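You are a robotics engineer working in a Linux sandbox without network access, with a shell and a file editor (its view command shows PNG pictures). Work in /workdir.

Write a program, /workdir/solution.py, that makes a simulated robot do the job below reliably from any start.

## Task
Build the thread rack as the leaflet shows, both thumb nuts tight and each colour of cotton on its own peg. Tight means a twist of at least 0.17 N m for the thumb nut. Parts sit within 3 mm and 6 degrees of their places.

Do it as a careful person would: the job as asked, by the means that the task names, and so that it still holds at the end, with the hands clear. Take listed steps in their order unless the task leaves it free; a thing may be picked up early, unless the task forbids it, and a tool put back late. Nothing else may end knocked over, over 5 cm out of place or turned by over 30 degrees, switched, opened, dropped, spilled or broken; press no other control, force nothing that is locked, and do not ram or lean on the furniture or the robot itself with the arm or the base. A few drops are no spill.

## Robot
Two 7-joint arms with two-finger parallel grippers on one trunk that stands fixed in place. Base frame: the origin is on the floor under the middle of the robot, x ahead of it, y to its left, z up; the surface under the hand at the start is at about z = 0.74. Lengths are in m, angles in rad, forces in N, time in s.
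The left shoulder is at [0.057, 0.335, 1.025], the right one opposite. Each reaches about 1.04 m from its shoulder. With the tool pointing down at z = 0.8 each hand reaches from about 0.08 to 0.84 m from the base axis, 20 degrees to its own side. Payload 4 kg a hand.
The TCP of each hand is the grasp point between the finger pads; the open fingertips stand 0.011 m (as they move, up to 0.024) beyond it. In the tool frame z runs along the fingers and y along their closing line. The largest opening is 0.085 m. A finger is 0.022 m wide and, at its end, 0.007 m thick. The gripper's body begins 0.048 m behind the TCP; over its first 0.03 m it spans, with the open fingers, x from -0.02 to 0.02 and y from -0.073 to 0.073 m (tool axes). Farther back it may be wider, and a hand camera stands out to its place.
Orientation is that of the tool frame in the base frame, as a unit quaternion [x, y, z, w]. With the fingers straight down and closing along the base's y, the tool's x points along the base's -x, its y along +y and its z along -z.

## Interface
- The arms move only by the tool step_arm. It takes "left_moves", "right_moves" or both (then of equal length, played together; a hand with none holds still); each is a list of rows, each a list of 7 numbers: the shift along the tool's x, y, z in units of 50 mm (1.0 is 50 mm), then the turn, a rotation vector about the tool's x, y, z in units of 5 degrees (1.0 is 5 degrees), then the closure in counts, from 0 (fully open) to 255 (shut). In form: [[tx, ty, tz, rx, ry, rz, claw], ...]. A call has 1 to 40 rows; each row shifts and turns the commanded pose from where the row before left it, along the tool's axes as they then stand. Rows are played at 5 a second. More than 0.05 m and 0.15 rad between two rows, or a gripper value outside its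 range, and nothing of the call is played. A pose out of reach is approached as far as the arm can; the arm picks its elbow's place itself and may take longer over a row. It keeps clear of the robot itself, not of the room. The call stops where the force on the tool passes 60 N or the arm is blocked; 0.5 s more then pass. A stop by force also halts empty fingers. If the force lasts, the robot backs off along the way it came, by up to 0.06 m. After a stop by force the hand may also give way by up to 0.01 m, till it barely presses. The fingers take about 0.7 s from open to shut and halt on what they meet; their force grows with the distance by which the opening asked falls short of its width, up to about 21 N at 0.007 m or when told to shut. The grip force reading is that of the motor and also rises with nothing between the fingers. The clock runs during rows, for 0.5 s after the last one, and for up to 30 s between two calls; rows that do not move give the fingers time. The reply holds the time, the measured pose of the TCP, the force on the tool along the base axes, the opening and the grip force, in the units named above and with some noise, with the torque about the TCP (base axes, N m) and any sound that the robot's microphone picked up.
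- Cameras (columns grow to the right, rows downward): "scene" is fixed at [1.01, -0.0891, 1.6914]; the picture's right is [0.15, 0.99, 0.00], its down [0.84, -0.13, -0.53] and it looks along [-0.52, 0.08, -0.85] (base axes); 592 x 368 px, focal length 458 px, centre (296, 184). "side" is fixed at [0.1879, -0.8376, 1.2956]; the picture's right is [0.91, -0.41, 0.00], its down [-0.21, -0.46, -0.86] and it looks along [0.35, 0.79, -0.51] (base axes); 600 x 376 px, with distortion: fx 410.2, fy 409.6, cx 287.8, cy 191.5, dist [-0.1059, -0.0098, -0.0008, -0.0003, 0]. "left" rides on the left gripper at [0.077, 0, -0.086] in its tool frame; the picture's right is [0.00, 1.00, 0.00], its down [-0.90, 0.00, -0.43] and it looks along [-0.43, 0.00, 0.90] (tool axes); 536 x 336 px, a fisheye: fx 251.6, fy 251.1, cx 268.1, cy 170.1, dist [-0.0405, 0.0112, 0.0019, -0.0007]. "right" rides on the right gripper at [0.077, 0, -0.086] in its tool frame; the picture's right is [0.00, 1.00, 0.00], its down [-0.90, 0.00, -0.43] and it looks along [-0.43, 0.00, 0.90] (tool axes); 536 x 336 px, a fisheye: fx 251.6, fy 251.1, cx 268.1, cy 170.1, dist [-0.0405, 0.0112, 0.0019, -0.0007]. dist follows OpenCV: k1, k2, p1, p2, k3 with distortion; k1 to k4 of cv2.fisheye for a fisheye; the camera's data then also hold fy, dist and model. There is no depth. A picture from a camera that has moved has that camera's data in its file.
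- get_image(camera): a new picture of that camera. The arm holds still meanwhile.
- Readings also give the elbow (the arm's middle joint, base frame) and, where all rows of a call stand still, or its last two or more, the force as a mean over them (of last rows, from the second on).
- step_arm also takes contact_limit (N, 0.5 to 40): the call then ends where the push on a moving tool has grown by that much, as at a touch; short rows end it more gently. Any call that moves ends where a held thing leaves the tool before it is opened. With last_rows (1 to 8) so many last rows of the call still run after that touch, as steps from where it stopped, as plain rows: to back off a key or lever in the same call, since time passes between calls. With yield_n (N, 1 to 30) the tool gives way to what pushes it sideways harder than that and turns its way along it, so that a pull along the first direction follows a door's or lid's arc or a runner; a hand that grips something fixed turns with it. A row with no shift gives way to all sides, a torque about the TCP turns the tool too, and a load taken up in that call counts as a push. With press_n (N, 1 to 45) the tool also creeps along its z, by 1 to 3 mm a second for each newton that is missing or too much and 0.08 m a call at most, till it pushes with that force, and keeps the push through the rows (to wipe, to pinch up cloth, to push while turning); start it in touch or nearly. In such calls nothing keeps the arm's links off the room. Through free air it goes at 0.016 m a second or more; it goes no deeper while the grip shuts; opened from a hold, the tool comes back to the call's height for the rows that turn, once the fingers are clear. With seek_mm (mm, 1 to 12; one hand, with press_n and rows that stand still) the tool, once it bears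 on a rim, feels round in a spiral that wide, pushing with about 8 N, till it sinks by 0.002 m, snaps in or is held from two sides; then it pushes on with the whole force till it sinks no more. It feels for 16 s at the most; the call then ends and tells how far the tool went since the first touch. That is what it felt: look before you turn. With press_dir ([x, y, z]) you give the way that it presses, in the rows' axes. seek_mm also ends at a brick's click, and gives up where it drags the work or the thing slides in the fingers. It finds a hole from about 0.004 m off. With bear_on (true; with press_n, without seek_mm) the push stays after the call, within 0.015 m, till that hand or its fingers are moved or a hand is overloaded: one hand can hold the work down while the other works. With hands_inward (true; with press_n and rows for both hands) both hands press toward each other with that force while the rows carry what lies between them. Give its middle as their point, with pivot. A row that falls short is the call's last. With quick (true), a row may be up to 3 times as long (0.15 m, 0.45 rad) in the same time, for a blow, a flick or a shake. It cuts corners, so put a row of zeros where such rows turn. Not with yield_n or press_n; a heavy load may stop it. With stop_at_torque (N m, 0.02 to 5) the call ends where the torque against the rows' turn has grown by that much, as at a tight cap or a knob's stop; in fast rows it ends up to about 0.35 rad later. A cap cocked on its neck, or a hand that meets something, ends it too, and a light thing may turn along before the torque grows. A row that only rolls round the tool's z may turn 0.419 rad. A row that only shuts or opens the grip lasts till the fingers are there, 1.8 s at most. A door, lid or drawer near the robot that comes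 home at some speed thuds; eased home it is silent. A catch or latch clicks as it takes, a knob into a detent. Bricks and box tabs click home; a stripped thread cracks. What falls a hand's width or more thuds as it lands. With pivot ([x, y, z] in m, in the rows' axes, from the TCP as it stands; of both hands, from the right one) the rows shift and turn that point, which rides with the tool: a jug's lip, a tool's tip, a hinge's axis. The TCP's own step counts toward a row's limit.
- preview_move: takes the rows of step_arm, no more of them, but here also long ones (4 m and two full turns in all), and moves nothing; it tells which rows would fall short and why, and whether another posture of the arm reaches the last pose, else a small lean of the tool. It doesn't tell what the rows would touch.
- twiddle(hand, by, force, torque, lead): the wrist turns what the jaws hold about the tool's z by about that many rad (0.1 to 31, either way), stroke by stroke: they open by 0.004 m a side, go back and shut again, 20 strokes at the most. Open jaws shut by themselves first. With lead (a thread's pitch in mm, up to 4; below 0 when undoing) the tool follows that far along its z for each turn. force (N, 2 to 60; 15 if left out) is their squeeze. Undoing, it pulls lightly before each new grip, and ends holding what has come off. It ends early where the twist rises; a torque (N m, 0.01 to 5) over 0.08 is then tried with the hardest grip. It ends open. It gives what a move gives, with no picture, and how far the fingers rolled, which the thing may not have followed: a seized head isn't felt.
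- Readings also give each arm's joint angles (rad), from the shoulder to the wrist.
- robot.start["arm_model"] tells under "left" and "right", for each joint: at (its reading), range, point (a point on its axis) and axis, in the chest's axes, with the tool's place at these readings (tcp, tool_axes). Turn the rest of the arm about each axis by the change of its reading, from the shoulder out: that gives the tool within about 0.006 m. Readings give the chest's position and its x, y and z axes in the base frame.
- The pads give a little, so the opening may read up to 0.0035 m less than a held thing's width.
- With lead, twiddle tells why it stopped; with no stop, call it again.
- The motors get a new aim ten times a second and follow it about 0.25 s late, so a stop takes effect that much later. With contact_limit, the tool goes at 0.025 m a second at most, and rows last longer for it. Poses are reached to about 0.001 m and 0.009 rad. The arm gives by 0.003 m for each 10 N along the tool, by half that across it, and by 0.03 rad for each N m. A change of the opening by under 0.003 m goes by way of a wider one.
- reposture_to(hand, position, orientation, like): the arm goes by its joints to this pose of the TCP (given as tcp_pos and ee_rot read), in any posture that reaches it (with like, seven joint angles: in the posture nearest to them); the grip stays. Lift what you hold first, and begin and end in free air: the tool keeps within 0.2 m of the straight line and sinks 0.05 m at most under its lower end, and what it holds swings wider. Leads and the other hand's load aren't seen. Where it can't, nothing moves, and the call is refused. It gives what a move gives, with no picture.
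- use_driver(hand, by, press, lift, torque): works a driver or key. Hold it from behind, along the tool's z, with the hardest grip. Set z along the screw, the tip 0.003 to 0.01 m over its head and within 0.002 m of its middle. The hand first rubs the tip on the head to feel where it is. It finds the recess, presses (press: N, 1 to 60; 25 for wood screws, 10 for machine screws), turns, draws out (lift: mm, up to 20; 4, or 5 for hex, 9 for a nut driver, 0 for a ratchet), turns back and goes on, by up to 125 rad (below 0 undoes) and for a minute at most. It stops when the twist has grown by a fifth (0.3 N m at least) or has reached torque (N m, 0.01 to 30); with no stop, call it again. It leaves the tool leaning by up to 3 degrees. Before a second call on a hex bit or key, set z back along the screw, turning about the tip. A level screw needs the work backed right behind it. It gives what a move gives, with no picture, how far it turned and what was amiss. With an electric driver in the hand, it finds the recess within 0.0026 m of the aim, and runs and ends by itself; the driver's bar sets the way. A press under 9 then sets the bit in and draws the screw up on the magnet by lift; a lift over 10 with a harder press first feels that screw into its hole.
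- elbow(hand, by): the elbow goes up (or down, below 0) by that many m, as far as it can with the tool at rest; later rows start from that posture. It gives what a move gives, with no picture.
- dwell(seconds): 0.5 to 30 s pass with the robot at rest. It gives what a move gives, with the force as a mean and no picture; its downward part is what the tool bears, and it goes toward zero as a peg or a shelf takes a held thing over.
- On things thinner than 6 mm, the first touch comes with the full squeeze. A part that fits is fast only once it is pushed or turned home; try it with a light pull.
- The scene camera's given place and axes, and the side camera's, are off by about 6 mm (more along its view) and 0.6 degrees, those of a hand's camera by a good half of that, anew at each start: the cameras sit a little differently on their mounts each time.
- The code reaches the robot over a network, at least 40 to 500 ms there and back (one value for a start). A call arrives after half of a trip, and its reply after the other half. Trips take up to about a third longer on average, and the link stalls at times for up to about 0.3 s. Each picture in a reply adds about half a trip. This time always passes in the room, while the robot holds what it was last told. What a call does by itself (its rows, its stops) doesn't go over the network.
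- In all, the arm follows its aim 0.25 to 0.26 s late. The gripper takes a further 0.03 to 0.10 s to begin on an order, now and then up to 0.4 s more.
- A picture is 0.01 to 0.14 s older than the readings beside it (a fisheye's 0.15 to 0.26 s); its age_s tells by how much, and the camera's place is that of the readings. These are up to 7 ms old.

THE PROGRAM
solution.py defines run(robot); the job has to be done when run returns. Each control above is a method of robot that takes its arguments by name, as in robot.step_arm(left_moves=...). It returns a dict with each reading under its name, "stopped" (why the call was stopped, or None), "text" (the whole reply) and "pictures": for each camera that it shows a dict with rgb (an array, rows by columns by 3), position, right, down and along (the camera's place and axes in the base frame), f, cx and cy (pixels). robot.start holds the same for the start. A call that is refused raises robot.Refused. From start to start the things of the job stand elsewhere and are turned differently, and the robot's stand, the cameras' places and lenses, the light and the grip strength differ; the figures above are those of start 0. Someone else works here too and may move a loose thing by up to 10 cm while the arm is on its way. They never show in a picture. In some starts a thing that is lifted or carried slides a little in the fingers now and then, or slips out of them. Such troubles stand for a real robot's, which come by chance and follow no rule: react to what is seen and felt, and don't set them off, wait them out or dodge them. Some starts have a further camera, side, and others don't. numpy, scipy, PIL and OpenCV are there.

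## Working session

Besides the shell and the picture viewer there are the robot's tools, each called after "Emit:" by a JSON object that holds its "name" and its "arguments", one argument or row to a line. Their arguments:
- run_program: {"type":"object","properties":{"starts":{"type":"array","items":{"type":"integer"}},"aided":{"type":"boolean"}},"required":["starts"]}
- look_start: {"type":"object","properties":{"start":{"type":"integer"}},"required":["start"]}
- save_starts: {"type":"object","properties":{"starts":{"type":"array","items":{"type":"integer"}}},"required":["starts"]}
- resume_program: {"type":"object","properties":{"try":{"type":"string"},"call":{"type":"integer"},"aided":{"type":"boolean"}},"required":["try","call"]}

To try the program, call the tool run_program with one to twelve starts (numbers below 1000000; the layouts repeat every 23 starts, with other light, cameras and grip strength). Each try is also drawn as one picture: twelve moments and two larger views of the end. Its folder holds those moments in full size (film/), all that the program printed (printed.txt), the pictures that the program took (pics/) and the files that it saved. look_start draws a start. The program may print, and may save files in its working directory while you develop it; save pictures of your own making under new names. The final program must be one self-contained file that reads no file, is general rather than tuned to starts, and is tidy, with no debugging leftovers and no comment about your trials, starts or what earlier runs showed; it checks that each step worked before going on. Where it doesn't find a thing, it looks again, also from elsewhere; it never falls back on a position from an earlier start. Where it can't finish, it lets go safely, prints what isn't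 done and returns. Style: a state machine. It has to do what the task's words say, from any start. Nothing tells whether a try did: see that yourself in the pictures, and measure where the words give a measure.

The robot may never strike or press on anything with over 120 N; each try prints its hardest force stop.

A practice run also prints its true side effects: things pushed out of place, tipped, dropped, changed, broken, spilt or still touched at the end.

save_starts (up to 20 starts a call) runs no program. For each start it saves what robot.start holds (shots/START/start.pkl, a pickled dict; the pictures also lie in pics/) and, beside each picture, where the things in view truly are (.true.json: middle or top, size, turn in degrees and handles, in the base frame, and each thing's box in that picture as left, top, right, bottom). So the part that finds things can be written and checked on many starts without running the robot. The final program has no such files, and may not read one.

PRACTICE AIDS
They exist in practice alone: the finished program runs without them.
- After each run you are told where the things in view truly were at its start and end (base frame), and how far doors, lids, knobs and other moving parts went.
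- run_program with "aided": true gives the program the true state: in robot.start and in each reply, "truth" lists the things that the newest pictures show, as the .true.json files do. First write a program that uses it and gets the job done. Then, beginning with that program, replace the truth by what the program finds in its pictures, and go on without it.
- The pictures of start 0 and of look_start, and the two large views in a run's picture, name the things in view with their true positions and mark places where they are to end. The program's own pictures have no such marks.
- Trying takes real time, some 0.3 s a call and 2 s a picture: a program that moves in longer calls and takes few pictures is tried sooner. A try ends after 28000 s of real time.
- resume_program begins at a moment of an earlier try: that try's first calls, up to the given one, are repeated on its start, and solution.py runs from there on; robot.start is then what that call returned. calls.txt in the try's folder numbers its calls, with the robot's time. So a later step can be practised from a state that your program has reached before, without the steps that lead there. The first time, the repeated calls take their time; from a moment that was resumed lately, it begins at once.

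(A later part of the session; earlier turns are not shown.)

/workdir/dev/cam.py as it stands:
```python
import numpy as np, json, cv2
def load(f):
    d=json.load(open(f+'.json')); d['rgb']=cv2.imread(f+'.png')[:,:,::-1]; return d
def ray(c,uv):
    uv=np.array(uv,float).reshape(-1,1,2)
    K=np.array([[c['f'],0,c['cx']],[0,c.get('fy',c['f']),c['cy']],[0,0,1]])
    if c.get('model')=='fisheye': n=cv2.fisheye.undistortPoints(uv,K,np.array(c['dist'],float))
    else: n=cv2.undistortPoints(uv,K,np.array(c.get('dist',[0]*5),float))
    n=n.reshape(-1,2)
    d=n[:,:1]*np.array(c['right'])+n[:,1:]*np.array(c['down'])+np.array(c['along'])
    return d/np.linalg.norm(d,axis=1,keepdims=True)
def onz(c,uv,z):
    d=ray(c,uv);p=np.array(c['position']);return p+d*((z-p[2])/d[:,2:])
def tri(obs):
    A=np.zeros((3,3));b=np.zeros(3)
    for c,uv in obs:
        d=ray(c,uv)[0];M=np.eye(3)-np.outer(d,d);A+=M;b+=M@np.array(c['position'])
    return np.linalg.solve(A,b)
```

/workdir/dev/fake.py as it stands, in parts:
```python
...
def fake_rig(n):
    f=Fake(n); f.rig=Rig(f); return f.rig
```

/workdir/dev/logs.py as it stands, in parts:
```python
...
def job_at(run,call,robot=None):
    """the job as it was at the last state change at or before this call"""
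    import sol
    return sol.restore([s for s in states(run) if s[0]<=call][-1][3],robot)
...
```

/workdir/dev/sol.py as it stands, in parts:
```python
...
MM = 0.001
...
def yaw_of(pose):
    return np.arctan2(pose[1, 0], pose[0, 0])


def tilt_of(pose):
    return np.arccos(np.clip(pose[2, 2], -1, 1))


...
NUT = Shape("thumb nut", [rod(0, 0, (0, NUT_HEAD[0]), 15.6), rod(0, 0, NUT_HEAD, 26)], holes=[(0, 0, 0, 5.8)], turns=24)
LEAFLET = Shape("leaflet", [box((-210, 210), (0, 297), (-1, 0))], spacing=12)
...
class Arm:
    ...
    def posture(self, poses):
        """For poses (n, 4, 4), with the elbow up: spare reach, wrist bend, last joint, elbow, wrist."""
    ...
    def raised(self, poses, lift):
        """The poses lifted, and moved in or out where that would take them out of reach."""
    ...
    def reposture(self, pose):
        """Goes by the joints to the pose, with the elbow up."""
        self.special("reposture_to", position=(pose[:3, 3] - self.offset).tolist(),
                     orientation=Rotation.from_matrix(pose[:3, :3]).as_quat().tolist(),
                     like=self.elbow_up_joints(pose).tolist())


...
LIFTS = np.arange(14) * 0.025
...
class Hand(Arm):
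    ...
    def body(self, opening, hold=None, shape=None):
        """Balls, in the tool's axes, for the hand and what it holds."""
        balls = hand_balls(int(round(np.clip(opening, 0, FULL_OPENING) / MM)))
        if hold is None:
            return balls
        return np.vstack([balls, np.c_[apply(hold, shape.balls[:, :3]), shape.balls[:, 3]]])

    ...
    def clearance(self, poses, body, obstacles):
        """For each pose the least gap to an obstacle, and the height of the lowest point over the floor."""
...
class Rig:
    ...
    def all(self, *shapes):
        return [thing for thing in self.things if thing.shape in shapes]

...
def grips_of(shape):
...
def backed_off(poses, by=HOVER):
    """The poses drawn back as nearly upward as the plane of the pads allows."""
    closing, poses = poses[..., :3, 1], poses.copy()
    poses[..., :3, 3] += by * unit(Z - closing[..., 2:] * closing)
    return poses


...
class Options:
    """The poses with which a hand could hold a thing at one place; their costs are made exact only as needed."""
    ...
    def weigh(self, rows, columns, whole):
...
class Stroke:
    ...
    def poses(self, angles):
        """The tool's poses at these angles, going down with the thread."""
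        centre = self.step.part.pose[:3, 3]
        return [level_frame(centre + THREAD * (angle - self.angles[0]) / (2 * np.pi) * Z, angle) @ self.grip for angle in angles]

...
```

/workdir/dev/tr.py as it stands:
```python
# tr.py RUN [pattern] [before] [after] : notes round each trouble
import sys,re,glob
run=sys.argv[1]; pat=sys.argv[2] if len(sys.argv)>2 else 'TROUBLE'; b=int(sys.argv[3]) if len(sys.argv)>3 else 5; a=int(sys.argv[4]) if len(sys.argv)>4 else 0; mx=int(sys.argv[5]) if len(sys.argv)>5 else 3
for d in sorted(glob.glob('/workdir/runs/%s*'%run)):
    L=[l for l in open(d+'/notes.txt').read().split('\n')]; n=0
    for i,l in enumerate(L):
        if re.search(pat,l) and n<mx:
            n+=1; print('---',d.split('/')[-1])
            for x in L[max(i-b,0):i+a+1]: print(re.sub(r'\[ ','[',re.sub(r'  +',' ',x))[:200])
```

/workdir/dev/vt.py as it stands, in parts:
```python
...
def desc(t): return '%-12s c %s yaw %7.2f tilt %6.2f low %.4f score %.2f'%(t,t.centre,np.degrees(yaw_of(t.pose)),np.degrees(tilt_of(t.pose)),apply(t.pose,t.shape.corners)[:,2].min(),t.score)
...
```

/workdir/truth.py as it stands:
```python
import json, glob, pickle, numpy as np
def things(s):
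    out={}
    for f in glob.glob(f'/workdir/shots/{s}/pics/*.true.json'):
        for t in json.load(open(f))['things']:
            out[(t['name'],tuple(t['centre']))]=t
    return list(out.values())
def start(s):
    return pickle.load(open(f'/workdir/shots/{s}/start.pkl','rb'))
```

```bash
cd /workdir; sed -n '/plan left thumb nut/,$p' runs/020_start27/notes.txt | grep -vE "refit|locate|hold|astray|turned|TWIST" | sed 's/  */ /g' | cut -c1-190 | head -64; cat dev/logs.py dev/vt.py dev/pl.py
```

```text
1090.3 c556 p208 == plan left thumb nut cpu 81
1090.3 c556 p208 plan left thumb nut left 4.41 pitch 30.00 grip [-3. 5.2 29.5] from [793.3 79.2 748.7] stop None
1090.3 c556 p208 == pick left thumb nut cpu 94
1110.0 c559 p209 confirm thumb nut 0.39 0.40 31 [ 0.5 0.8 -0. 0. -0. 0. ]
1113.5 c560 p209 down None [ 0.3 0.1 0.6 -0.2 0. 0.1] [-0.4 1. 0. ]
1115.0 c561 p209 shut 23.90 [-0.3 -0.1 0.2]
1117.6 c563 p210 == place left thumb nut cpu 94
1123.7 c565 p210 TROUBLE the left hand was stopped on its way: stopped in row 15 (left hand): the held thing left the tool; the commanded pose is now the measured one
1123.7 c565 p210 == mind_load left thumb nut cpu 94
1124.8 c566 p210 == search_near left thumb nut cpu 94
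1153.3 c583 p217 confirm thumb nut 0.60 0.64 183 [ 1.2 1.4 -0. -0. 0. -1.5]
1153.3 c583 p217 tumbled [(np.float64(0.87), 748, 180), (np.float64(0.87), 748, 179), (np.float64(0.89), 749, 176)] [868.7 67. 744.8]
1153.3 c583 p217 found thumb nut 1 [(0.67, [870, 64, 748], 179)]
1153.3 c583 p217 == choose left thumb nut cpu 96
1153.3 c583 p217 == plan left thumb nut cpu 96
1153.3 c583 p217 plan left thumb nut left 10.92 pitch 12.85 grip [-12.4 -7.1 -2.3] from [537.8 -12.1 755.6] stop [481.8 -94. 753. ]
1153.3 c583 p217 == pick left thumb nut cpu 117
1181.4 c586 p218 confirm thumb nut 0.35 0.36 74 [-0.3 -0.1 0. 0. 0. 0.2]
1184.7 c587 p218 down None [-0.2 0.4 1.3 -0.1 0.1 0.1] [ 0.3 -0.1 0.6]
1186.2 c588 p218 shut 24.70 [0. 0.1 0.3]
1188.7 c590 p219 == stop_over left thumb nut cpu 117
1197.9 c593 p220 lower stopped in row 17 (left hand): [-0.2 -0.6 -0.7 0.2 -0.1 -0.1] [-1.1 0.3 1.2] [-3. -1. -1.]
1201.5 c596 p221 confirm thumb nut 0.46 0.46 72 [-0.2 -0. 0. 0. -0. 0.3]
1201.5 c596 p221 == plan left thumb nut cpu 117
1201.5 c596 p221 plan left thumb nut left 4.45 pitch 0.00 grip [-13.1 -7.6 15.5] from [489.9 -91.6 753. ] stop None
1201.5 c596 p221 == pick left thumb nut cpu 120
1208.6 c599 p222 confirm thumb nut 0.49 0.49 54 [-0.2 0.1 -0. 0. -0. -0.1]
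1212.1 c600 p222 down None [-0.3 -0.3 1.3 0. -0.4 -0.3] [0.2 0.4 0. ]
1213.6 c601 p222 shut 24.80 [ 0.2 0.1 -0.2]
1216.1 c603 p223 == place left thumb nut cpu 120
1233.0 c611 p226 PECK left thumb nut 0 [0. 0.] -> [0. 0.1 5.4] free [0.5 0.8 0.6]
1235.8 c612 p226 THREAD 5.40 [1.1 0.1 0.6]
1235.8 c612 p226 == check left thumb nut cpu 121
1252.2 c621 p230 == choose left thumb nut cpu 122
1252.2 c621 p230 == start_screwing left thumb nut cpu 122
1252.2 c621 p230 stroke left 9.19 [240. 75.] pitch 15.00 [ 0.5 0. 27.6]
1261.0 c625 p231 down None [-0.5 -0.3 -1. 0.1 -0.1 0.1] [0. 1. 0.2]
1261.0 c625 p231 == run_down left thumb nut cpu 122
1397.5 c649 p231 == tighten left thumb nut cpu 123
1421.8 c654 p231 == wrench left thumb nut cpu 123
1429.7 c659 p231 == leave_nut left thumb nut cpu 123
1433.3 c661 p231 == choose left thumb nut cpu 123
1433.3 c661 p231 == plan right thumb nut cpu 123
1433.3 c661 p231 TROUBLE no way was found to carry the right thumb nut
1433.3 c661 p231 == search_all right thumb nut cpu 129
1535.2 c721 p259 confirm thumb nut 0.66 0.66 367 [-0.3 0.2 0. 0. 0. 0. ]
1535.2 c721 p259 == choose right thumb nut cpu 130
1535.2 c721 p259 == plan right thumb nut cpu 130
1535.2 c721 p259 TROUBLE no way was found to carry the right thumb nut
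1535.2 c721 p259 == search_all right thumb nut cpu 136
1623.6 c780 p287 == choose right thumb nut cpu 137
1623.6 c780 p287 == plan right thumb nut cpu 137
1623.6 c780 p287 TROUBLE no way was found to carry the right thumb nut
1623.6 c780 p287 == search_all right thumb nut cpu 142
1720.3 c839 p315 confirm thumb nut 0.62 0.62 187 [ 0.1 -0. 0. 0. 0. -0. ]
1720.3 c839 p315 == choose right thumb nut cpu 144
1720.3 c839 p315 == plan right thumb nut cpu 144
1720.3 c839 p315 TROUBLE no way was found to carry the right thumb nut
1720.3 c839 p315 == search_all right thumb nut cpu 149
1818.0 c898 p343 confirm thumb nut 0.69 0.69 177 [-0.4 0.2 0. 0. 0. -0. ]
1818.0 c898 p343 == choose right thumb nut cpu 151
1818.0 c898 p343 == plan right thumb nut cpu 151
1818.0 c898 p343 TROUBLE no way was found to carry the right thumb nut
1818.0 c898 p343 == search_all right thumb nut cpu 156
import pickle,glob
def log(run):
    p=glob.glob(f'/workdir/runs/{run}*/log.pkl')[0]; out=[]
    with open(p,'rb') as f:
        while True:
            try: out.append(pickle.load(f))
            except EOFError: return out
def views_of(run,cams=None):
    import sol
    cams=cams or {'left':sol.Camera(),'right':sol.Camera()}; V=[]; last=None
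    for name,kw,r,dt in log(run):
        if name=='get_image':
            h=kw['camera']
            if h in cams: V.append(sol.View(r['pictures'][h],cams[h],last[h+'_opening'])); V[-1].hand=h; V[-1].truth=r.get('truth')
        elif 'time_s' in r: last=r
    return cams,V
def states(run):
    out=[]
    with open(glob.glob(f'/workdir/runs/{run}*/states.pkl')[0],'rb') as f:
        while True:
            try: out.append(pickle.load(f))
            except EOFError: return out
def job_at(run,call,robot=None):
    """the job as it was at the last state change at or before this call"""
    import sol
    return sol.restore([s for s in states(run) if s[0]<=call][-1][3],robot)
def view_at(L,job,call):
    import sol
    n,kw,r,_=L[call]; h=kw['camera']; last=[x[2] for x in L[:call] if h+'_opening' in x[2]][-1]
    return sol.View(r['pictures'][h],[x for x in job.rig.hands if x.name==h][0].camera,last[h+'_opening'])
import sys,glob,json,time,re; sys.path.insert(0,'/workdir/dev'); sys.path.insert(0,'/workdir')
from sol import *
import sol
from cam import load
from truth import things as true_things
np.set_printoptions(precision=4,suppress=True,linewidth=200)
def from_truth(t):
    n=t['name']; sh=BASE if 'base' in n else SIDE if 'side' in n else BAR if 'bar' in n else REEL
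    p=level_frame([*t['centre'][:2],t['foot_top_z'][0]],np.radians(t['yaw']))
    return Thing(sh,p,colour=n.split()[0] if sh is REEL else '')
def desc(t): return '%-12s c %s yaw %7.2f tilt %6.2f low %.4f score %.2f'%(t,t.centre,np.degrees(yaw_of(t.pose)),np.degrees(tilt_of(t.pose)),apply(t.pose,t.shape.corners)[:,2].min(),t.score)
def draw(view,things,s=3,others=None,crop=None,gain=1.3,mask=False):
    im=np.clip(view.rgb[...,::-1]*float(gain),0,255).astype(np.uint8)
    if mask: im[view.free==0]=im[view.free==0]//2+np.uint8([60,0,0])
    im=cv2.resize(im,None,fx=s,fy=s,interpolation=cv2.INTER_CUBIC)
    for t in things:
        for tr in traces_of(t,[view],things if others is None else others,2):
            for p,q in zip((tr.pixels+0.5)*s-0.5,np.max(tr.strength*np.exp(-.5*(tr.offsets/.8)**2),axis=1)):
                cv2.circle(im,(int(p[0]*16),int(p[1]*16)),int(16*max(1,s/3)),(0,255,0) if q>0.4 else (0,0,255),-1,cv2.LINE_AA,4)
    if crop is not None:
        c,r=crop; uv=(view.project(np.array(c))+0.5)*s; r=int(r*s); im=cv2.getRectSubPix(im,(2*r,2*r),tuple(float(x) for x in uv))
    return im
def grid(ims,cols,out='/workdir/v/a.png'):
    ims=list(ims)
    while len(ims)%cols: ims.append(np.zeros_like(ims[0]))
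    cv2.imwrite(out,np.vstack([np.hstack(ims[i:i+cols]) for i in range(0,len(ims),cols)]))
def edge_report(pairs,others,minn=8):
    from collections import defaultdict
    D=defaultdict(list)
    for t,views in pairs:
      for tr in traces_of(t,views,others,4):
        loc=apply(inverse(t.pose),tr.points)/MM; pull=tr.pull@t.pose[:3,:3]*MM
        k=np.argmax(tr.strength*np.exp(-.5*(tr.offsets/2.5)**2),1); i=np.arange(len(k)); off=tr.offsets[i,k]; st=tr.strength[i,k]
        E=t.shape.edges
        for p,g,o,s in zip(loc,pull,off,st):
            j=np.argmin(np.linalg.norm(E[:,:3]/MM-p,axis=1))
            if s<0.4 or np.linalg.norm(E[j,:3]/MM-p)>0.01: continue
            ax=np.argmax(np.abs(E[j,3:6]))
            if abs(E[j,3+ax])<0.9999: continue
            D[tuple('*' if a==ax else round(float(p[a]),1) for a in range(3))].append((*g,o))
    for key in sorted(D,key=str):
        A=np.array(D[key])
        if len(A)<minn: continue
        w=np.ones(len(A))
        for it in range(8):
            x=np.linalg.solve((A[:,:3].T*w)@A[:,:3]+np.eye(3)*0.3,(A[:,:3].T*w)@A[:,3]); r=A[:,3]-A[:,:3]@x; w=1/(1+(r/0.5)**2)
        print(key,len(A),x.round(2),round(float(np.median(abs(r))),2))
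SHAPES={s.name:s for s in (SLOTTED,PINS,BASE,BOARD,LEAFLET,SIDE,RAIL,BAR,REEL,NUT)}
def cached(s):
    import pickle
    c,V,F=pickle.load(open(f'/workdir/dev/cache/{s}.pkl','rb')); return c,V,[Thing(SHAPES[n],p) for n,p in F]
def ortho(V,pose,xs,ys,pitch=0.001,power=12):
    a=np.arange(*xs,pitch); b=np.arange(*ys,pitch)[::-1]; A,B=np.meshgrid(a,b); P=apply(pose,np.dstack([A,B,0*A])); tot=0; W=0
    for v in V:
        uv=v.project(P); e=v.pose[:3,3]; d=np.linalg.norm(P-e,axis=-1); w=(np.abs((e-pose[:3,3])@pose[:3,2])/d*0.3/d)**power*v.sample(uv,v.free)
        tot=tot+w[...,None]*v.sample(uv); W=W+w
    return np.clip(1.25*tot/(W[...,None]+1e-30),0,255).astype(np.uint8)[...,::-1].copy()
def cached_all(s):
    import pickle
    c,V,_=cached(s); K=[Thing(SHAPES[n],p) for n,p in pickle.load(open(f'/workdir/dev/cache/{s}_all.pkl','rb'))]; tt=true_things(s)
    for t in K:
        if t.shape is REEL:
            x=min(tt,key=lambda x:np.linalg.norm(np.array(x['centre'])-t.centre)); t.colour=x['name'].split()[0] if np.linalg.norm(np.array(x['centre'])-t.centre)<.01 else 'none'
    return c,V,K
def round_report(pairs,minn=10):
    from collections import defaultdict
    D=defaultdict(list)
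    for t,views,others in pairs:
      sh=t.shape; rods=[(s.pose[0,3]/MM,s.pose[1,3]/MM) for s in sh.solids if s.round]+([(-100,0),(100,0)] if sh in (RAIL,BAR) else [])
      for tr in traces_of(t,views,others,3):
        loc=apply(inverse(t.pose),tr.points)/MM; pull=tr.pull@t.pose[:3,:3]*MM
        k=np.argmax(tr.strength*np.exp(-.5*(tr.offsets/1.5)**2),1); i=np.arange(len(k)); off=tr.offsets[i,k]; st=tr.strength[i,k]
        for p,g,o,s in zip(loc,pull,off,st):
            c=min(rods,key=lambda c:np.hypot(p[0]-c[0],p[1]-c[1])); d=np.r_[p[:2]-c,0]; r=np.linalg.norm(d)
            if s<0.5 or r>(14 if sh.turns==24 else 4): continue
            rim=np.linalg.norm(sh.edges[:,:3]/MM-p,axis=1).min()<0.01
            D[(round(c[0],1),round(c[1],1),round(2*r,1),round(p[2],1) if rim else -1)].append((2*0.5*g@d/r,g[0],g[1],g[2],o))
    for key in sorted(D):
        A=np.array(D[key])
        if len(A)<minn: continue
        w=np.ones(len(A))
        for it in range(8):
            x=np.linalg.solve((A[:,:4].T*w)@A[:,:4]+np.eye(4)*0.3,(A[:,:4].T*w)@A[:,4]); r=A[:,4]-A[:,:4]@x; w=1/(1+(r/0.5)**2)
        print('  ',tuple(map(float,key)),len(A),'d_dia %.2f dx %.2f dy %.2f dz %.2f'%(2*x[0],*x[1:]),round(float(np.median(abs(r))),2))
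# offline planning through all steps: pl.py 4 5 (cached layouts) or 017_start3 (survey snapshot of a run)
from q16 import *
from logs import *
sol.note=lambda *a:None
def rig_of(s):
    if s.isdigit(): return setup(int(s))
    n=int(s.split('start')[1])%23; rig=fake_rig(n); job=sol.restore([x for x in states(s) if x[1]=='choose'][0][3],None)
    for h in rig.hands: h.reposture(h.berth)
    rig.things,rig.area,rig.ground=job.rig.things,job.rig.area,job.rig.ground
    import os,pickle
    if os.path.exists('/workdir/dev/cache/th_%d.pkl'%n): rig.things=[Thing(SHAPES[a],b,colour=c) for a,b,c in pickle.load(open('/workdir/dev/cache/th_%d.pkl'%n,'rb'))]
    rig.ground=Delaunay(np.vstack([apply(thing.pose, thing.shape.middle + 0.9 * (thing.shape.corners - thing.shape.middle)) for thing in rig.things if thing.shape is not LEAFLET])[:, :2])
    for t in rig.things: t.placed=False
    return rig
def plan_all(s,only=None,quiet=5):
    rig=rig_of(s); S=leaflet_steps(); S[0].part=rig.all(BASE)[0]; out=[]; T0=time.time()
    for st in S[1:]:
        things=[t for t in rig.all(st.shape) if not t.placed and t.colour==st.colour]
        for k in range(4 if not only or any(o in st.name for o in only) else 0):
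            t0=time.time(); m=plan(rig,things,[o.goal for o in S if (o.shape,o.colour)==(st.shape,st.colour) and not o.part])
            if m is None: out.append(st.name+' NONE'); break
            if m.cost>quiet or m.stop is not None or k: out.append('%s %s %.1f p%.0f j%.0f%s%s'%(st.name.replace(' reel',''),m.hand.name[0],m.cost,np.degrees(np.pi-tilt_of(m.grasp)),m.jaws[1]/MM,' (%.0fs)'%(time.time()-t0) if time.time()-t0>2 else '','' if m.stop is None else ' via%s t%.0f'%(m.stop[:3,3].round(2),np.degrees(tilt_of(m.stop)))))
            if m.stop is None: m.thing.pose=st.goal; m.thing.placed=True; st.part=m.thing; break
            m.thing.pose=m.stop
        if st.part is None:
            st.part=things[0] if things else Thing(st.shape,st.goal); st.part.pose=st.goal; st.part.placed=True
        if st.shape is NUT:
            k=cheapest(x for h in rig.hands for x in strokes_of(h,st)); out.append('stroke '+('NONE' if k is None else '%s %.0fdeg p%.0f c%.0f'%(k.hand.name[0],np.degrees(np.ptp(k.angles)),np.degrees(np.pi-tilt_of(k.grip)),k.cost)))
    print(s,'%.0fs'%(time.time()-T0),' | '.join(out),flush=True)
if __name__=='__main__':
    only=[a[2:] for a in sys.argv[1:] if a.startswith('--')]
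    for s in sys.argv[1:]:
        if not s.startswith('--'): plan_all(s,only)
```

View /workdir/runs/020_start27/film.png

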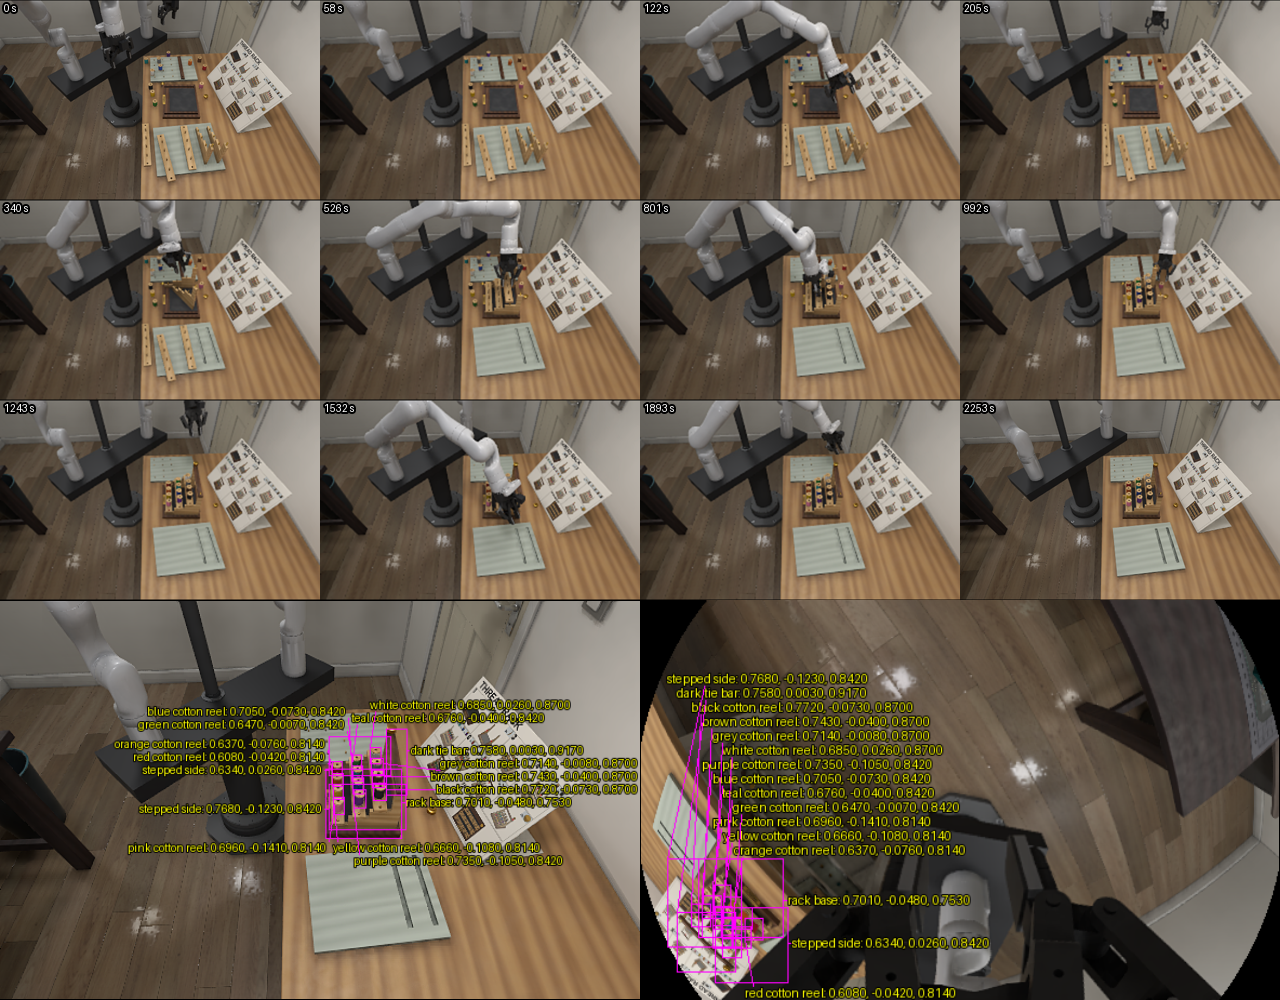

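```bash
cd /workdir/dev; cat b10.py q16.py | head -70; cat > c1.py <<'E'
from pl import *
run,call=sys.argv[1],int(sys.argv[2]); n=int(run.split('start')[1])%23
rig=fake_rig(n); job=job_at(run,call)
for h in rig.hands: h.reposture(h.berth)
rig.things,rig.area,rig.ground=job.rig.things,job.rig.area,job.rig.ground
print([ (h.shoulder,g.shoulder) for h,g in zip(rig.hands,job.rig.hands)])
for h,g in zip(rig.hands,job.rig.hands): h.shoulder=g.shoulder
t=[t for t in rig.all(NUT) if not t.placed][0]; print(desc(t)); print(desc(rig.all(LEAFLET)[0]))
G=grips_of(NUT)
for h in rig.hands:
    o=Options(h,t,t.pose,G); a=np.isfinite(o.awkward); print(h.name,'reach',a.sum(),'tips',np.isfinite(o.cost).sum())
    r,c=np.nonzero(np.isfinite(o.cost))
    for i in np.argsort(o.cost[r,c]+G.costs[r])[:12]:
        P=o.poses[r[i],c[i]][None]; b=h.body(G.jaws[r[i],1])
        print(' pitch %.0f yaw %.0f cost %.1f'%(np.degrees(np.pi-tilt_of(P[0])),np.degrees(yaw_of(P[0])),o.cost[r[i],c[i]]+G.costs[r[i]]),np.round([h.clearance(P,b,o.obstacles)[0][0]/MM,h.clearance(P,b,o.obstacles)[1][0]/MM]+[h.clearance(h.raised(backed_off(P),l),b,o.obstacles)[0][0]/MM for l in LIFTS[:7:2]],1),h.posture(P)[0]/MM)
    o.weigh(r,c,True); print(' whole',np.isfinite(o.cost).sum())
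E
python3 c1.py 020_start27 662 2>&1 | tail -40
```

```text
from pl import *
def upto(s,name):
    rig=rig_of(s); S=leaflet_steps(); S[0].part=rig.all(BASE)[0]
    for st in S[1:]:
        things=[t for t in rig.all(st.shape) if not t.placed and t.colour==st.colour]
        if st.name==name: return rig,st,things
        if st.shape in (RAIL,SIDE,NUT):
            m=cheapest(carry(h,t,t.pose,st.goal,grips_of(t.shape)) for t in things for h in rig.hands); t=m.thing if m else things[0]
        else: t=things[0]
        t.pose=st.goal; t.placed=True; st.part=t
def why(s,name):
    rig,st,things=upto(s,name)
    for t in things:
        print(s,desc(t),'goal',st.goal[:3,3].round(3))
        print('   near',[(str(o),round(Solids(o.solids).distance(as_balls(apply(t.pose,t.shape.edges[:,:3]))).min()/MM)) for o in rig.things if o is not t and Solids(o.solids).distance(as_balls(apply(t.pose,t.shape.edges[:,:3]))).min()<.03])
        for h in rig.hands:
            for p in (t.pose,st.goal):
                o=Options(h,t,p,grips_of(t.shape)); r,c=agree(o,count=150); print('   ',h.name,'reach',np.isfinite(o.awkward).any(1).sum(),'free',len(r),c[:1].round(1),sorted(set(np.round(np.degrees(np.pi-np.arccos(o.grips.poses[r,2,2]))).astype(int).tolist())))
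if __name__=='__main__':
  for a in sys.argv[1:]: why(*a.split(':'))
from fake import *
def setup(s):
    c,V,K=cached_all(s); rig=fake_rig(s); rig.things=K
    for h in rig.hands: h.reposture(h.stance(1.35*np.sign(h.shoulder[1]),.36,1.15))
    for t in rig.all(NUT):
        if tilt_of(t.pose)>3: t.pose=NUT.resting(t.pose,TABLE)
    rig.area=area_round(np.vstack([apply(t.pose,t.shape.corners) for t in rig.all(BASE,BOARD)]),.05)
    rig.ground=Delaunay([t.centre[:2] for t in K]); return rig
if __name__=='__main__':
  t0=time.time(); print([(s.name,len(grips_of(s).costs)) for s in (REEL,NUT,RAIL,BAR,SIDE)],time.time()-t0)
  for s in map(int,sys.argv[1:]):
    rig=setup(s); S=leaflet_steps(); S[0].part=rig.all(BASE)[0]; out=[]; T0=time.time()
    for st in S[1:]:
        for k in range(4):
            t0=time.time(); m=plan(rig,[t for t in rig.all(st.shape) if not t.placed and t.colour==st.colour],st.goal)
            if m is None: out.append(st.name+' NONE'); break
            out.append('%s %s %.1f p%.0f%s%s'%(st.name.replace(' reel',''),m.hand.name[0],m.cost,np.degrees(np.pi-tilt_of(m.grasp)),' (%.1fs)'%(time.time()-t0) if time.time()-t0>1 else '','' if m.stop is None else ' via%s t%.0f'%(m.stop[:3,3].round(2),np.degrees(tilt_of(m.stop)))))
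            if m.stop is None: m.thing.pose=st.goal; m.thing.placed=True; st.part=m.thing; break
            m.thing.pose=m.stop
        if st.part is None: st.part=Thing(st.shape,st.goal)
    print(s,'%.0fs'%(time.time()-T0),' | '.join(out))
[(array([0.0602, 0.3301, 1.0249]), array([0.0599, 0.3302, 1.0248])), (array([ 0.0602, -0.3299,  1.0249]), array([ 0.0599, -0.3298,  1.0248]))]
thumb nut    c [0.8709 0.065  0.7487] yaw    0.00 tilt 180.00 low 0.7400 score 0.67
leaflet      c [0.9187 0.1677 0.8764] yaw  -35.82 tilt  59.66 low 0.7474 score 0.73
left reach 2556 tips 209
 pitch 75 yaw -15 cost 6.4 [-10.3 -19.1 -10.3 -11.1 -10.7  10.9] [164.304]
 pitch 75 yaw -0 cost 6.4 [-40.5 -19.1 -44.8 -26.8 -31.3  -1.8] [142.1485]
 pitch 75 yaw -30 cost 6.4 [-11.7 -19.1   4.6  14.9  16.   35.4] [154.9892]
 pitch 75 yaw -45 cost 6.4 [-11.  -19.1 -11.3   9.3  34.6  40. ] [116.2118]
 pitch 75 yaw -60 cost 6.8 [-42.  -19.1 -35.2 -19.8   3.6  22.6] [55.3038]
 pitch 30 yaw -15 cost 6.9 [ 8.3  2.3 28.5 22.4 40.  40. ] [41.3802]
 pitch 75 yaw -15 cost 6.9 [-10.3 -19.1 -10.3 -11.1 -10.7  10.9] [164.304]
 pitch 75 yaw -0 cost 6.9 [-40.5 -19.1 -44.8 -26.8 -31.3  -1.8] [142.1485]
 pitch 75 yaw -30 cost 6.9 [-11.6 -19.1   4.4  14.9  16.8  35.4] [154.9892]
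 pitch 75 yaw -45 cost 6.9 [-11.  -19.1 -11.    9.5  34.8  40. ] [116.2118]
 pitch 30 yaw -30 cost 6.9 [ 5.3  2.3 25.5 27.4 40.  40. ] [37.4633]
 pitch 30 yaw 0 cost 7.0 [-3.1  2.3 16.8 15.4 37.9 40. ] [31.9967]
 whole 47
right reach 1506 tips 73
 pitch 75 yaw -0 cost 6.5 [-40.5 -19.1 -44.8 -26.8 -31.3  -1.8] [73.9352]
 pitch 75 yaw -0 cost 7.0 [-40.5 -19.1 -44.8 -26.8 -31.3  -1.8] [73.9352]
 pitch 75 yaw -15 cost 7.5 [-10.3 -19.1 -10.3 -11.1 -10.7  10.9] [14.8767]
 pitch 75 yaw 180 cost 7.5 [-40.5 -62.1 -44.8 -26.8 -31.3 -27. ] [73.9352]
 pitch 60 yaw 0 cost 7.6 [-43.    1.5 -43.2 -31.7  -7.2  24.1] [65.9199]
 pitch 60 yaw 15 cost 7.6 [-44.7   1.5 -32.4 -44.9 -20.4  19.5] [98.0115]
 pitch 60 yaw 60 cost 7.7 [-34.8   1.5 -29.8 -46.3 -21.   19.2] [39.6992]
 pitch 60 yaw 45 cost 7.7 [-32.4   1.5 -28.  -46.3 -21.   19.2] [83.6379]
 pitch 60 yaw 30 cost 7.7 [-37.6   1.5 -31.2 -46.3 -21.   19.2] [104.3062]
 pitch 75 yaw -0 cost 7.8 [-39.2 -18.6 -43.5 -25.1 -31.5  -1.3] [75.5311]
 pitch 45 yaw 45 cost 7.8 [-30.8   1.3 -27.6 -13.4   2.   40. ] [42.7707]
 pitch 45 yaw 15 cost 7.9 [-37.2   1.3 -20.8  -7.8   5.2  40. ] [53.657]
 whole 0
```

```bash
cd /workdir; for r in 019 020; do grep -H "SLID" runs/${r}_*/notes.txt | sed 's/  */ /g;s/runs\///;s/\/notes.txt//' | cut -c1-170; done | head -50; grep -H -E "TROUBLE.*(come up|left the)" runs/0{17,18,19,20}_*/notes.txt | sed 's/  */ /g;s/runs\///;s/\/notes.txt//' | cut -c1-150; python3 dev/tr.py 020_start36 "TROUBLE" 7 6 2
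```

```text
019_start23: 259.0 c146 p63 hold side firm 0.32 96 [ 0.9 0.1 0.5 -0.1 -0. 0.2] SLID 0.56 99 [-1.2 0.2 5.9 0.2 2.6 -0. ]
019_start23: 303.7 c178 p76 hold rail firm 0.57 124 [-0.6 0.2 -0. 0.1 -0.1 0.1] SLID 0.63 119 [-0. 0.2 -0.5 0.2 -0.7 0.2]
019_start23: 338.8 c204 p85 hold rail firm 0.43 121 [ 0.1 0.6 -0. -0.4 0.1 0.6] SLID 0.74 123 [ 0.6 0.3 5.5 -0.1 -0.3 0.1]
019_start23: 907.7 c567 p213 hold tie bar firm 0.51 90 [ 0.1 0.3 0. -0.1 0.1 0.1] SLID 0.62 96 [ 0.2 0.4 2. -0.1 1.6 0.1]
019_start23: 909.9 c569 p214 hold tie bar firm 0.61 96 [ 0.1 -0. 0. 0. -0. -0. ] SLID 0.68 97 [ 0.3 -0.1 1.5 0. 0.6 -0. ]
019_start24: 444.7 c236 p92 hold rail firm 0.70 106 [ 0.6 -0.3 0.4 0.1 0.2 -0. ] SLID 0.75 106 [ 0.9 -0.3 -0.5 0.1 0.2 0. ]
019_start29: 331.2 c165 p68 hold side firm 0.66 92 [ 0.2 0.3 -0.1 0. -0. 0.1] SLID 0.72 92 [ 0.4 0.3 -0.8 0. 0.1 0.1]
019_start29: 469.1 c239 p94 hold rail firm 0.44 121 [-0.1 -0.1 0. 0.4 -0. -0.1] SLID 0.79 123 [ 0.2 0.1 5.3 -0. -0.3 0.1]
019_start31: 539.3 c283 p112 hold rail firm 0.49 126 [-0.1 0.4 0. -0. -0.1 0. ] SLID 0.74 128 [-0.2 0.4 3. 0.1 -0.1 -0.1]
019_start31:1184.6 c619 p226 hold tie bar firm 0.42 80 [-1.2 0.3 -0. -0.1 -0. 0.2] SLID 0.67 69 [-1.1 0.4 -1.8 -0.2 -5.1 -0.1]
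019_start32: 355.8 c179 p74 hold side firm 0.59 68 [-0.5 0.3 -0.5 0.1 -0. -0. ] SLID 0.65 71 [-0.7 0.3 0.3 0.1 -0.7 -0.1]
019_start35: 859.7 c546 p204 hold tie bar firm 0.54 82 [-0.2 0. 0. -0. -0. -0.2] SLID 0.60 88 [ 0.2 -0.1 2. 0. -0.1 -0.2]
019_start40: 967.9 c545 p198 hold tie bar firm 0.60 73 [ 0.4 0.2 0. -0. 0. -0.1] SLID 0.66 74 [ 0.1 0.3 0.7 -0.1 1.5 -0. ]
019_start41: 385.9 c228 p91 hold rail firm 0.64 118 [-0.1 -0. -0. -0.1 -0.1 0.1] SLID 0.72 118 [ 0.2 -0. -0.8 -0.1 -0.4 0.1]
019_start41: 635.8 c381 p145 hold blue reel firm 0.00 0 [0. 0. 0. 0. 0. 0.] SLID 0.30 7 [-1.1 -0. -4.3 -0. 0. 0. ]
019_start41: 664.4 c404 p156 hold blue reel firm 0.34 85 [ 2.6 -0. -0.7 0.1 -0. -0. ] SLID 0.63 86 [ 0.2 -0. 4.3 -0.1 -0. 0. ]
019_start45: 337.1 c176 p74 hold side firm 0.42 96 [ 0.2 -0.2 0.1 0. -0.1 -0.3] SLID 0.48 90 [ 0.6 -0.3 -0.8 0.1 -1.2 -0.2]
019_start45: 457.1 c260 p105 hold rail firm 0.70 178 [-0.1 -0.5 -0.2 -0.2 0.1 0. ] SLID 0.76 178 [-0. -0.4 -0.7 -0. 1.6 0.1]
019_start45: 712.6 c419 p159 hold blue reel firm 0.43 75 [-0.7 -1. -0.2 0.7 -0. 0.2] SLID 0.58 68 [-3.3 -0.5 2.9 0.1 -0.1 0. ]
020_start25: 412.4 c226 p91 hold rail firm 0.66 144 [-0.3 0.3 -0.1 -0.4 0. 1. ] SLID 0.74 177 [-0.8 0.3 0.4 -0.5 1.2 0.9]
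020_start25: 589.9 c329 p126 hold green reel firm 0.27 78 [ 2. 0.7 0. -0.1 0. 0. ] SLID 0.52 79 [0.5 0.5 8. 0.2 0.1 0. ]
020_start26: 208.8 c121 p53 hold side firm 0.61 92 [-0.1 0.3 0. 0.2 0. 0.1] SLID 0.67 88 [ 0.7 0.3 -0.3 0.3 -1.6 0.2]
020_start26:1070.3 c685 p259 hold tie bar firm 0.50 90 [ 0.2 0. 0. -0. 0. -0.1] SLID 0.60 90 [-0.1 0. -0.6 -0. 1.6 -0.1]
020_start26:1077.5 c690 p261 hold tie bar firm 0.49 82 [-0.4 0.1 -0. -0. -0. 0.1] SLID 0.56 83 [-0.5 0.2 1.6 -0.2 -0.9 0.3]
020_start27: 392.7 c186 p77 hold side firm 0.62 87 [-0.2 0.2 0.1 -0.1 -0. 0. ] SLID 0.67 86 [ 0.1 0.1 -0.4 -0.2 -0.6 0.1]
020_start27: 448.3 c217 p89 hold rail firm 0.47 124 [-0.4 0.4 0. -0.4 -0. 0.3] SLID 0.72 124 [ 0.1 0.2 5.4 0. -0.4 0. ]
020_start33: 213.0 c125 p56 hold side firm 0.63 66 [-0.9 0.4 0. 0. 0. 0. ] SLID 0.68 66 [ 1.2 0.3 -0.3 0. 1. 0.1]
020_start33: 244.3 c148 p64 hold side firm 0.57 66 [-1.3 0.2 -0. -0.1 0. -0.1] SLID 0.62 64 [-1.6 0. -3.8 0. -1.4 -0. ]
020_start33: 246.6 c150 p65 hold side firm 0.53 62 [ 0.2 0. -0. 0. -0. -0. ] SLID 0.64 56 [-4.7 -0.1 -1.5 0.1 -3.9 -0. ]
020_start33: 252.8 c153 p66 hold side firm 0.58 56 [ 0.2 0.2 0.1 -0.2 0. 0. ] SLID 0.65 58 [ 2.5 0.2 2.5 -0.2 2. -0. ]
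020_start33: 323.6 c202 p83 hold rail firm 0.63 177 [-0.6 0.3 0. -0.1 0.1 -0.3] SLID 0.68 177 [-0.5 0.2 -0.1 -0.2 1.5 -0.3]
020_start34: 271.3 c138 p57 hold side firm 0.64 71 [-0.2 0.4 -0. 0. 0. 0. ] SLID 0.69 70 [ 0.5 0.4 -1.8 0.1 -0.4 0. ]
020_start36: 298.0 c175 p72 hold side firm 0.56 84 [ 0.1 0.1 -0. -0.4 -0.1 0.1] SLID 0.62 82 [ 0.2 0.2 -0.7 -0.3 0.1 0.1]
020_start36: 310.8 c185 p76 hold side firm 0.60 82 [ 0.1 0.1 -0. 0.2 -0.2 0. ] SLID 0.66 83 [ 0.2 0.1 -0.2 0.3 -0.5 0. ]
020_start36: 379.7 c234 p94 hold rail firm 0.37 98 [ 0.8 -0. 0.2 0.4 -0. -0.1] SLID 0.75 104 [-0.9 0.3 4.4 0.2 -1.1 0.1]
020_start36: 616.0 c388 p146 hold teal reel firm 0.32 74 [-0.4 -0.2 -0. -0. 0. 0. ] SLID 0.60 67 [-0.4 0.1 -5.5 0.1 0. 0. ]
020_start38: 308.6 c160 p67 hold side firm 0.57 75 [ 0. 0.1 0.1 -0.1 0. 0.1] SLID 0.63 77 [-0.2 0. -0.6 -0.2 1. 0.1]
020_start38:1031.1 c544 p204 hold tie bar firm 0.61 59 [-0.6 0.2 -0.1 -0.1 -0. 0.2] SLID 0.67 59 [-0.5 0.2 2.3 -0.2 0. 0.2]
019_start29:1416.3 c668 p219 TROUBLE the thumb nut could not be turned: stopped in row 9 (right hand): the held thing left the tool; the commanded pos
019_start29:1785.1 c778 p230 TROUBLE the thumb nut could not be turned: stopped in row 5 (right hand): the held thing left the tool; the commanded pos
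019_start29:1826.4 c794 p232 TROUBLE the thumb nut could not be turned: stopped in row 5 (right hand): the held thing left the tool; the commanded pos
019_start39: 235.3 c121 p53 TROUBLE the side did not come up
019_start42:1354.0 c716 p237 TROUBLE the thumb nut could not be turned: stopped in row 4 (right hand): the held thing left the tool; the commanded pos
019_start42:1384.4 c729 p239 TROUBLE the thumb nut could not be turned: stopped in row 3 (right hand): the held thing left the tool; the commanded pos
020_start27:1123.7 c565 p210 TROUBLE the left hand was stopped on its way: stopped in row 15 (left hand): the held thing left the tool; the commanded 
020_start36: 897.7 c563 p207 TROUBLE the thumb nut did not come up
020_start37:1178.8 c616 p228 TROUBLE the thumb nut did not come up
--- 020_start36
 249.4 c140 p59 down None [0. -0.4 0.1 0.1 0.2 -0.1] [-0.5 0.5 -0.9]
 250.4 c141 p59 shut 24.00 [0.2 0.2 0.1]
 252.6 c143 p60 hold side firm 0.50 87 [0.3 0.1 0.3 -0.1 -0. 0.2] loose 0.54 87 [-0.5 0.1 0.9 -0.1 -0.1 0.2]
 252.6 c143 p60 == stop_over right side cpu 30
 258.3 c146 p61 hold side firm 0.49 87 [0. 0.3 0.2 -0.2 -0. 0.1] loose 0.53 88 [-0.6 0.3 0.9 -0.1 -0.3 0.2]
 261.0 c147 p61 lower stopped in row 10 (right hand) [1.9 1.3 9.9 0.3 -0. 0.1] [0.5 0.3 0.2] [4. 0. 2.]
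 265.6 c151 p62 confirm side 0.18 0.16 83 [0.9 -0.5 -0. -0. 0. -0.2]
 265.6 c151 p62 TROUBLE the side is not where it was
 265.6 c151 p62 == search_near right side cpu 30
 280.9 c165 p69 found side 1 [(0.64, [449, 142, 850], 4)]
 280.9 c165 p69 == choose right side cpu 32
 280.9 c165 p69 == plan right side cpu 32
 280.9 c165 p69 plan right side right 1.37 pitch 25.65 grip [0. 14.6 91.7] from [449. 142.1 850.8] stop None
 280.9 c165 p69 == pick right side cpu 32
--- 020_start36
 884.5 c556 p206 == plan left thumb nut cpu 75
 884.5 c556 p206 plan left thumb nut left 3.17 pitch 0.00 grip [-0. -0. 30.2] from [477.9 322.3 764.6] stop None
 884.5 c556 p206 == pick left thumb nut cpu 77
 890.8 c559 p207 confirm thumb nut 0.53 0.52 42 [-0.5 -0.9 0. -0. 0. 0. ]
 893.4 c560 p207 down None [-1.4 0.7 0.3 0.1 0.1 0. ] [-0.2 0.3 0.4]
 894.3 c561 p207 homed [-0.1 0.1 -0. 0.1 0.1 0. ] [-0.1 0.4 -0.2]
 895.5 c562 p207 shut 24.10 [-0.1 0.3 0.1]
 897.7 c563 p207 TROUBLE the thumb nut did not come up
 897.7 c563 p207 == mind_load left thumb nut cpu 77
 898.7 c564 p207 == search_near left thumb nut cpu 77
 913.9 c578 p214 tumbled [(0.65, 764, 0), (0.65, 764, 0), (0.67, 764, 5)] [477.2 312.7 764.9]
 913.9 c578 p214 found thumb nut 1 [(0.65, [476, 312, 764], 0)]
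 913.9 c578 p214 == choose left thumb nut cpu 79
 913.9 c578 p214 == plan left thumb nut cpu 79
```

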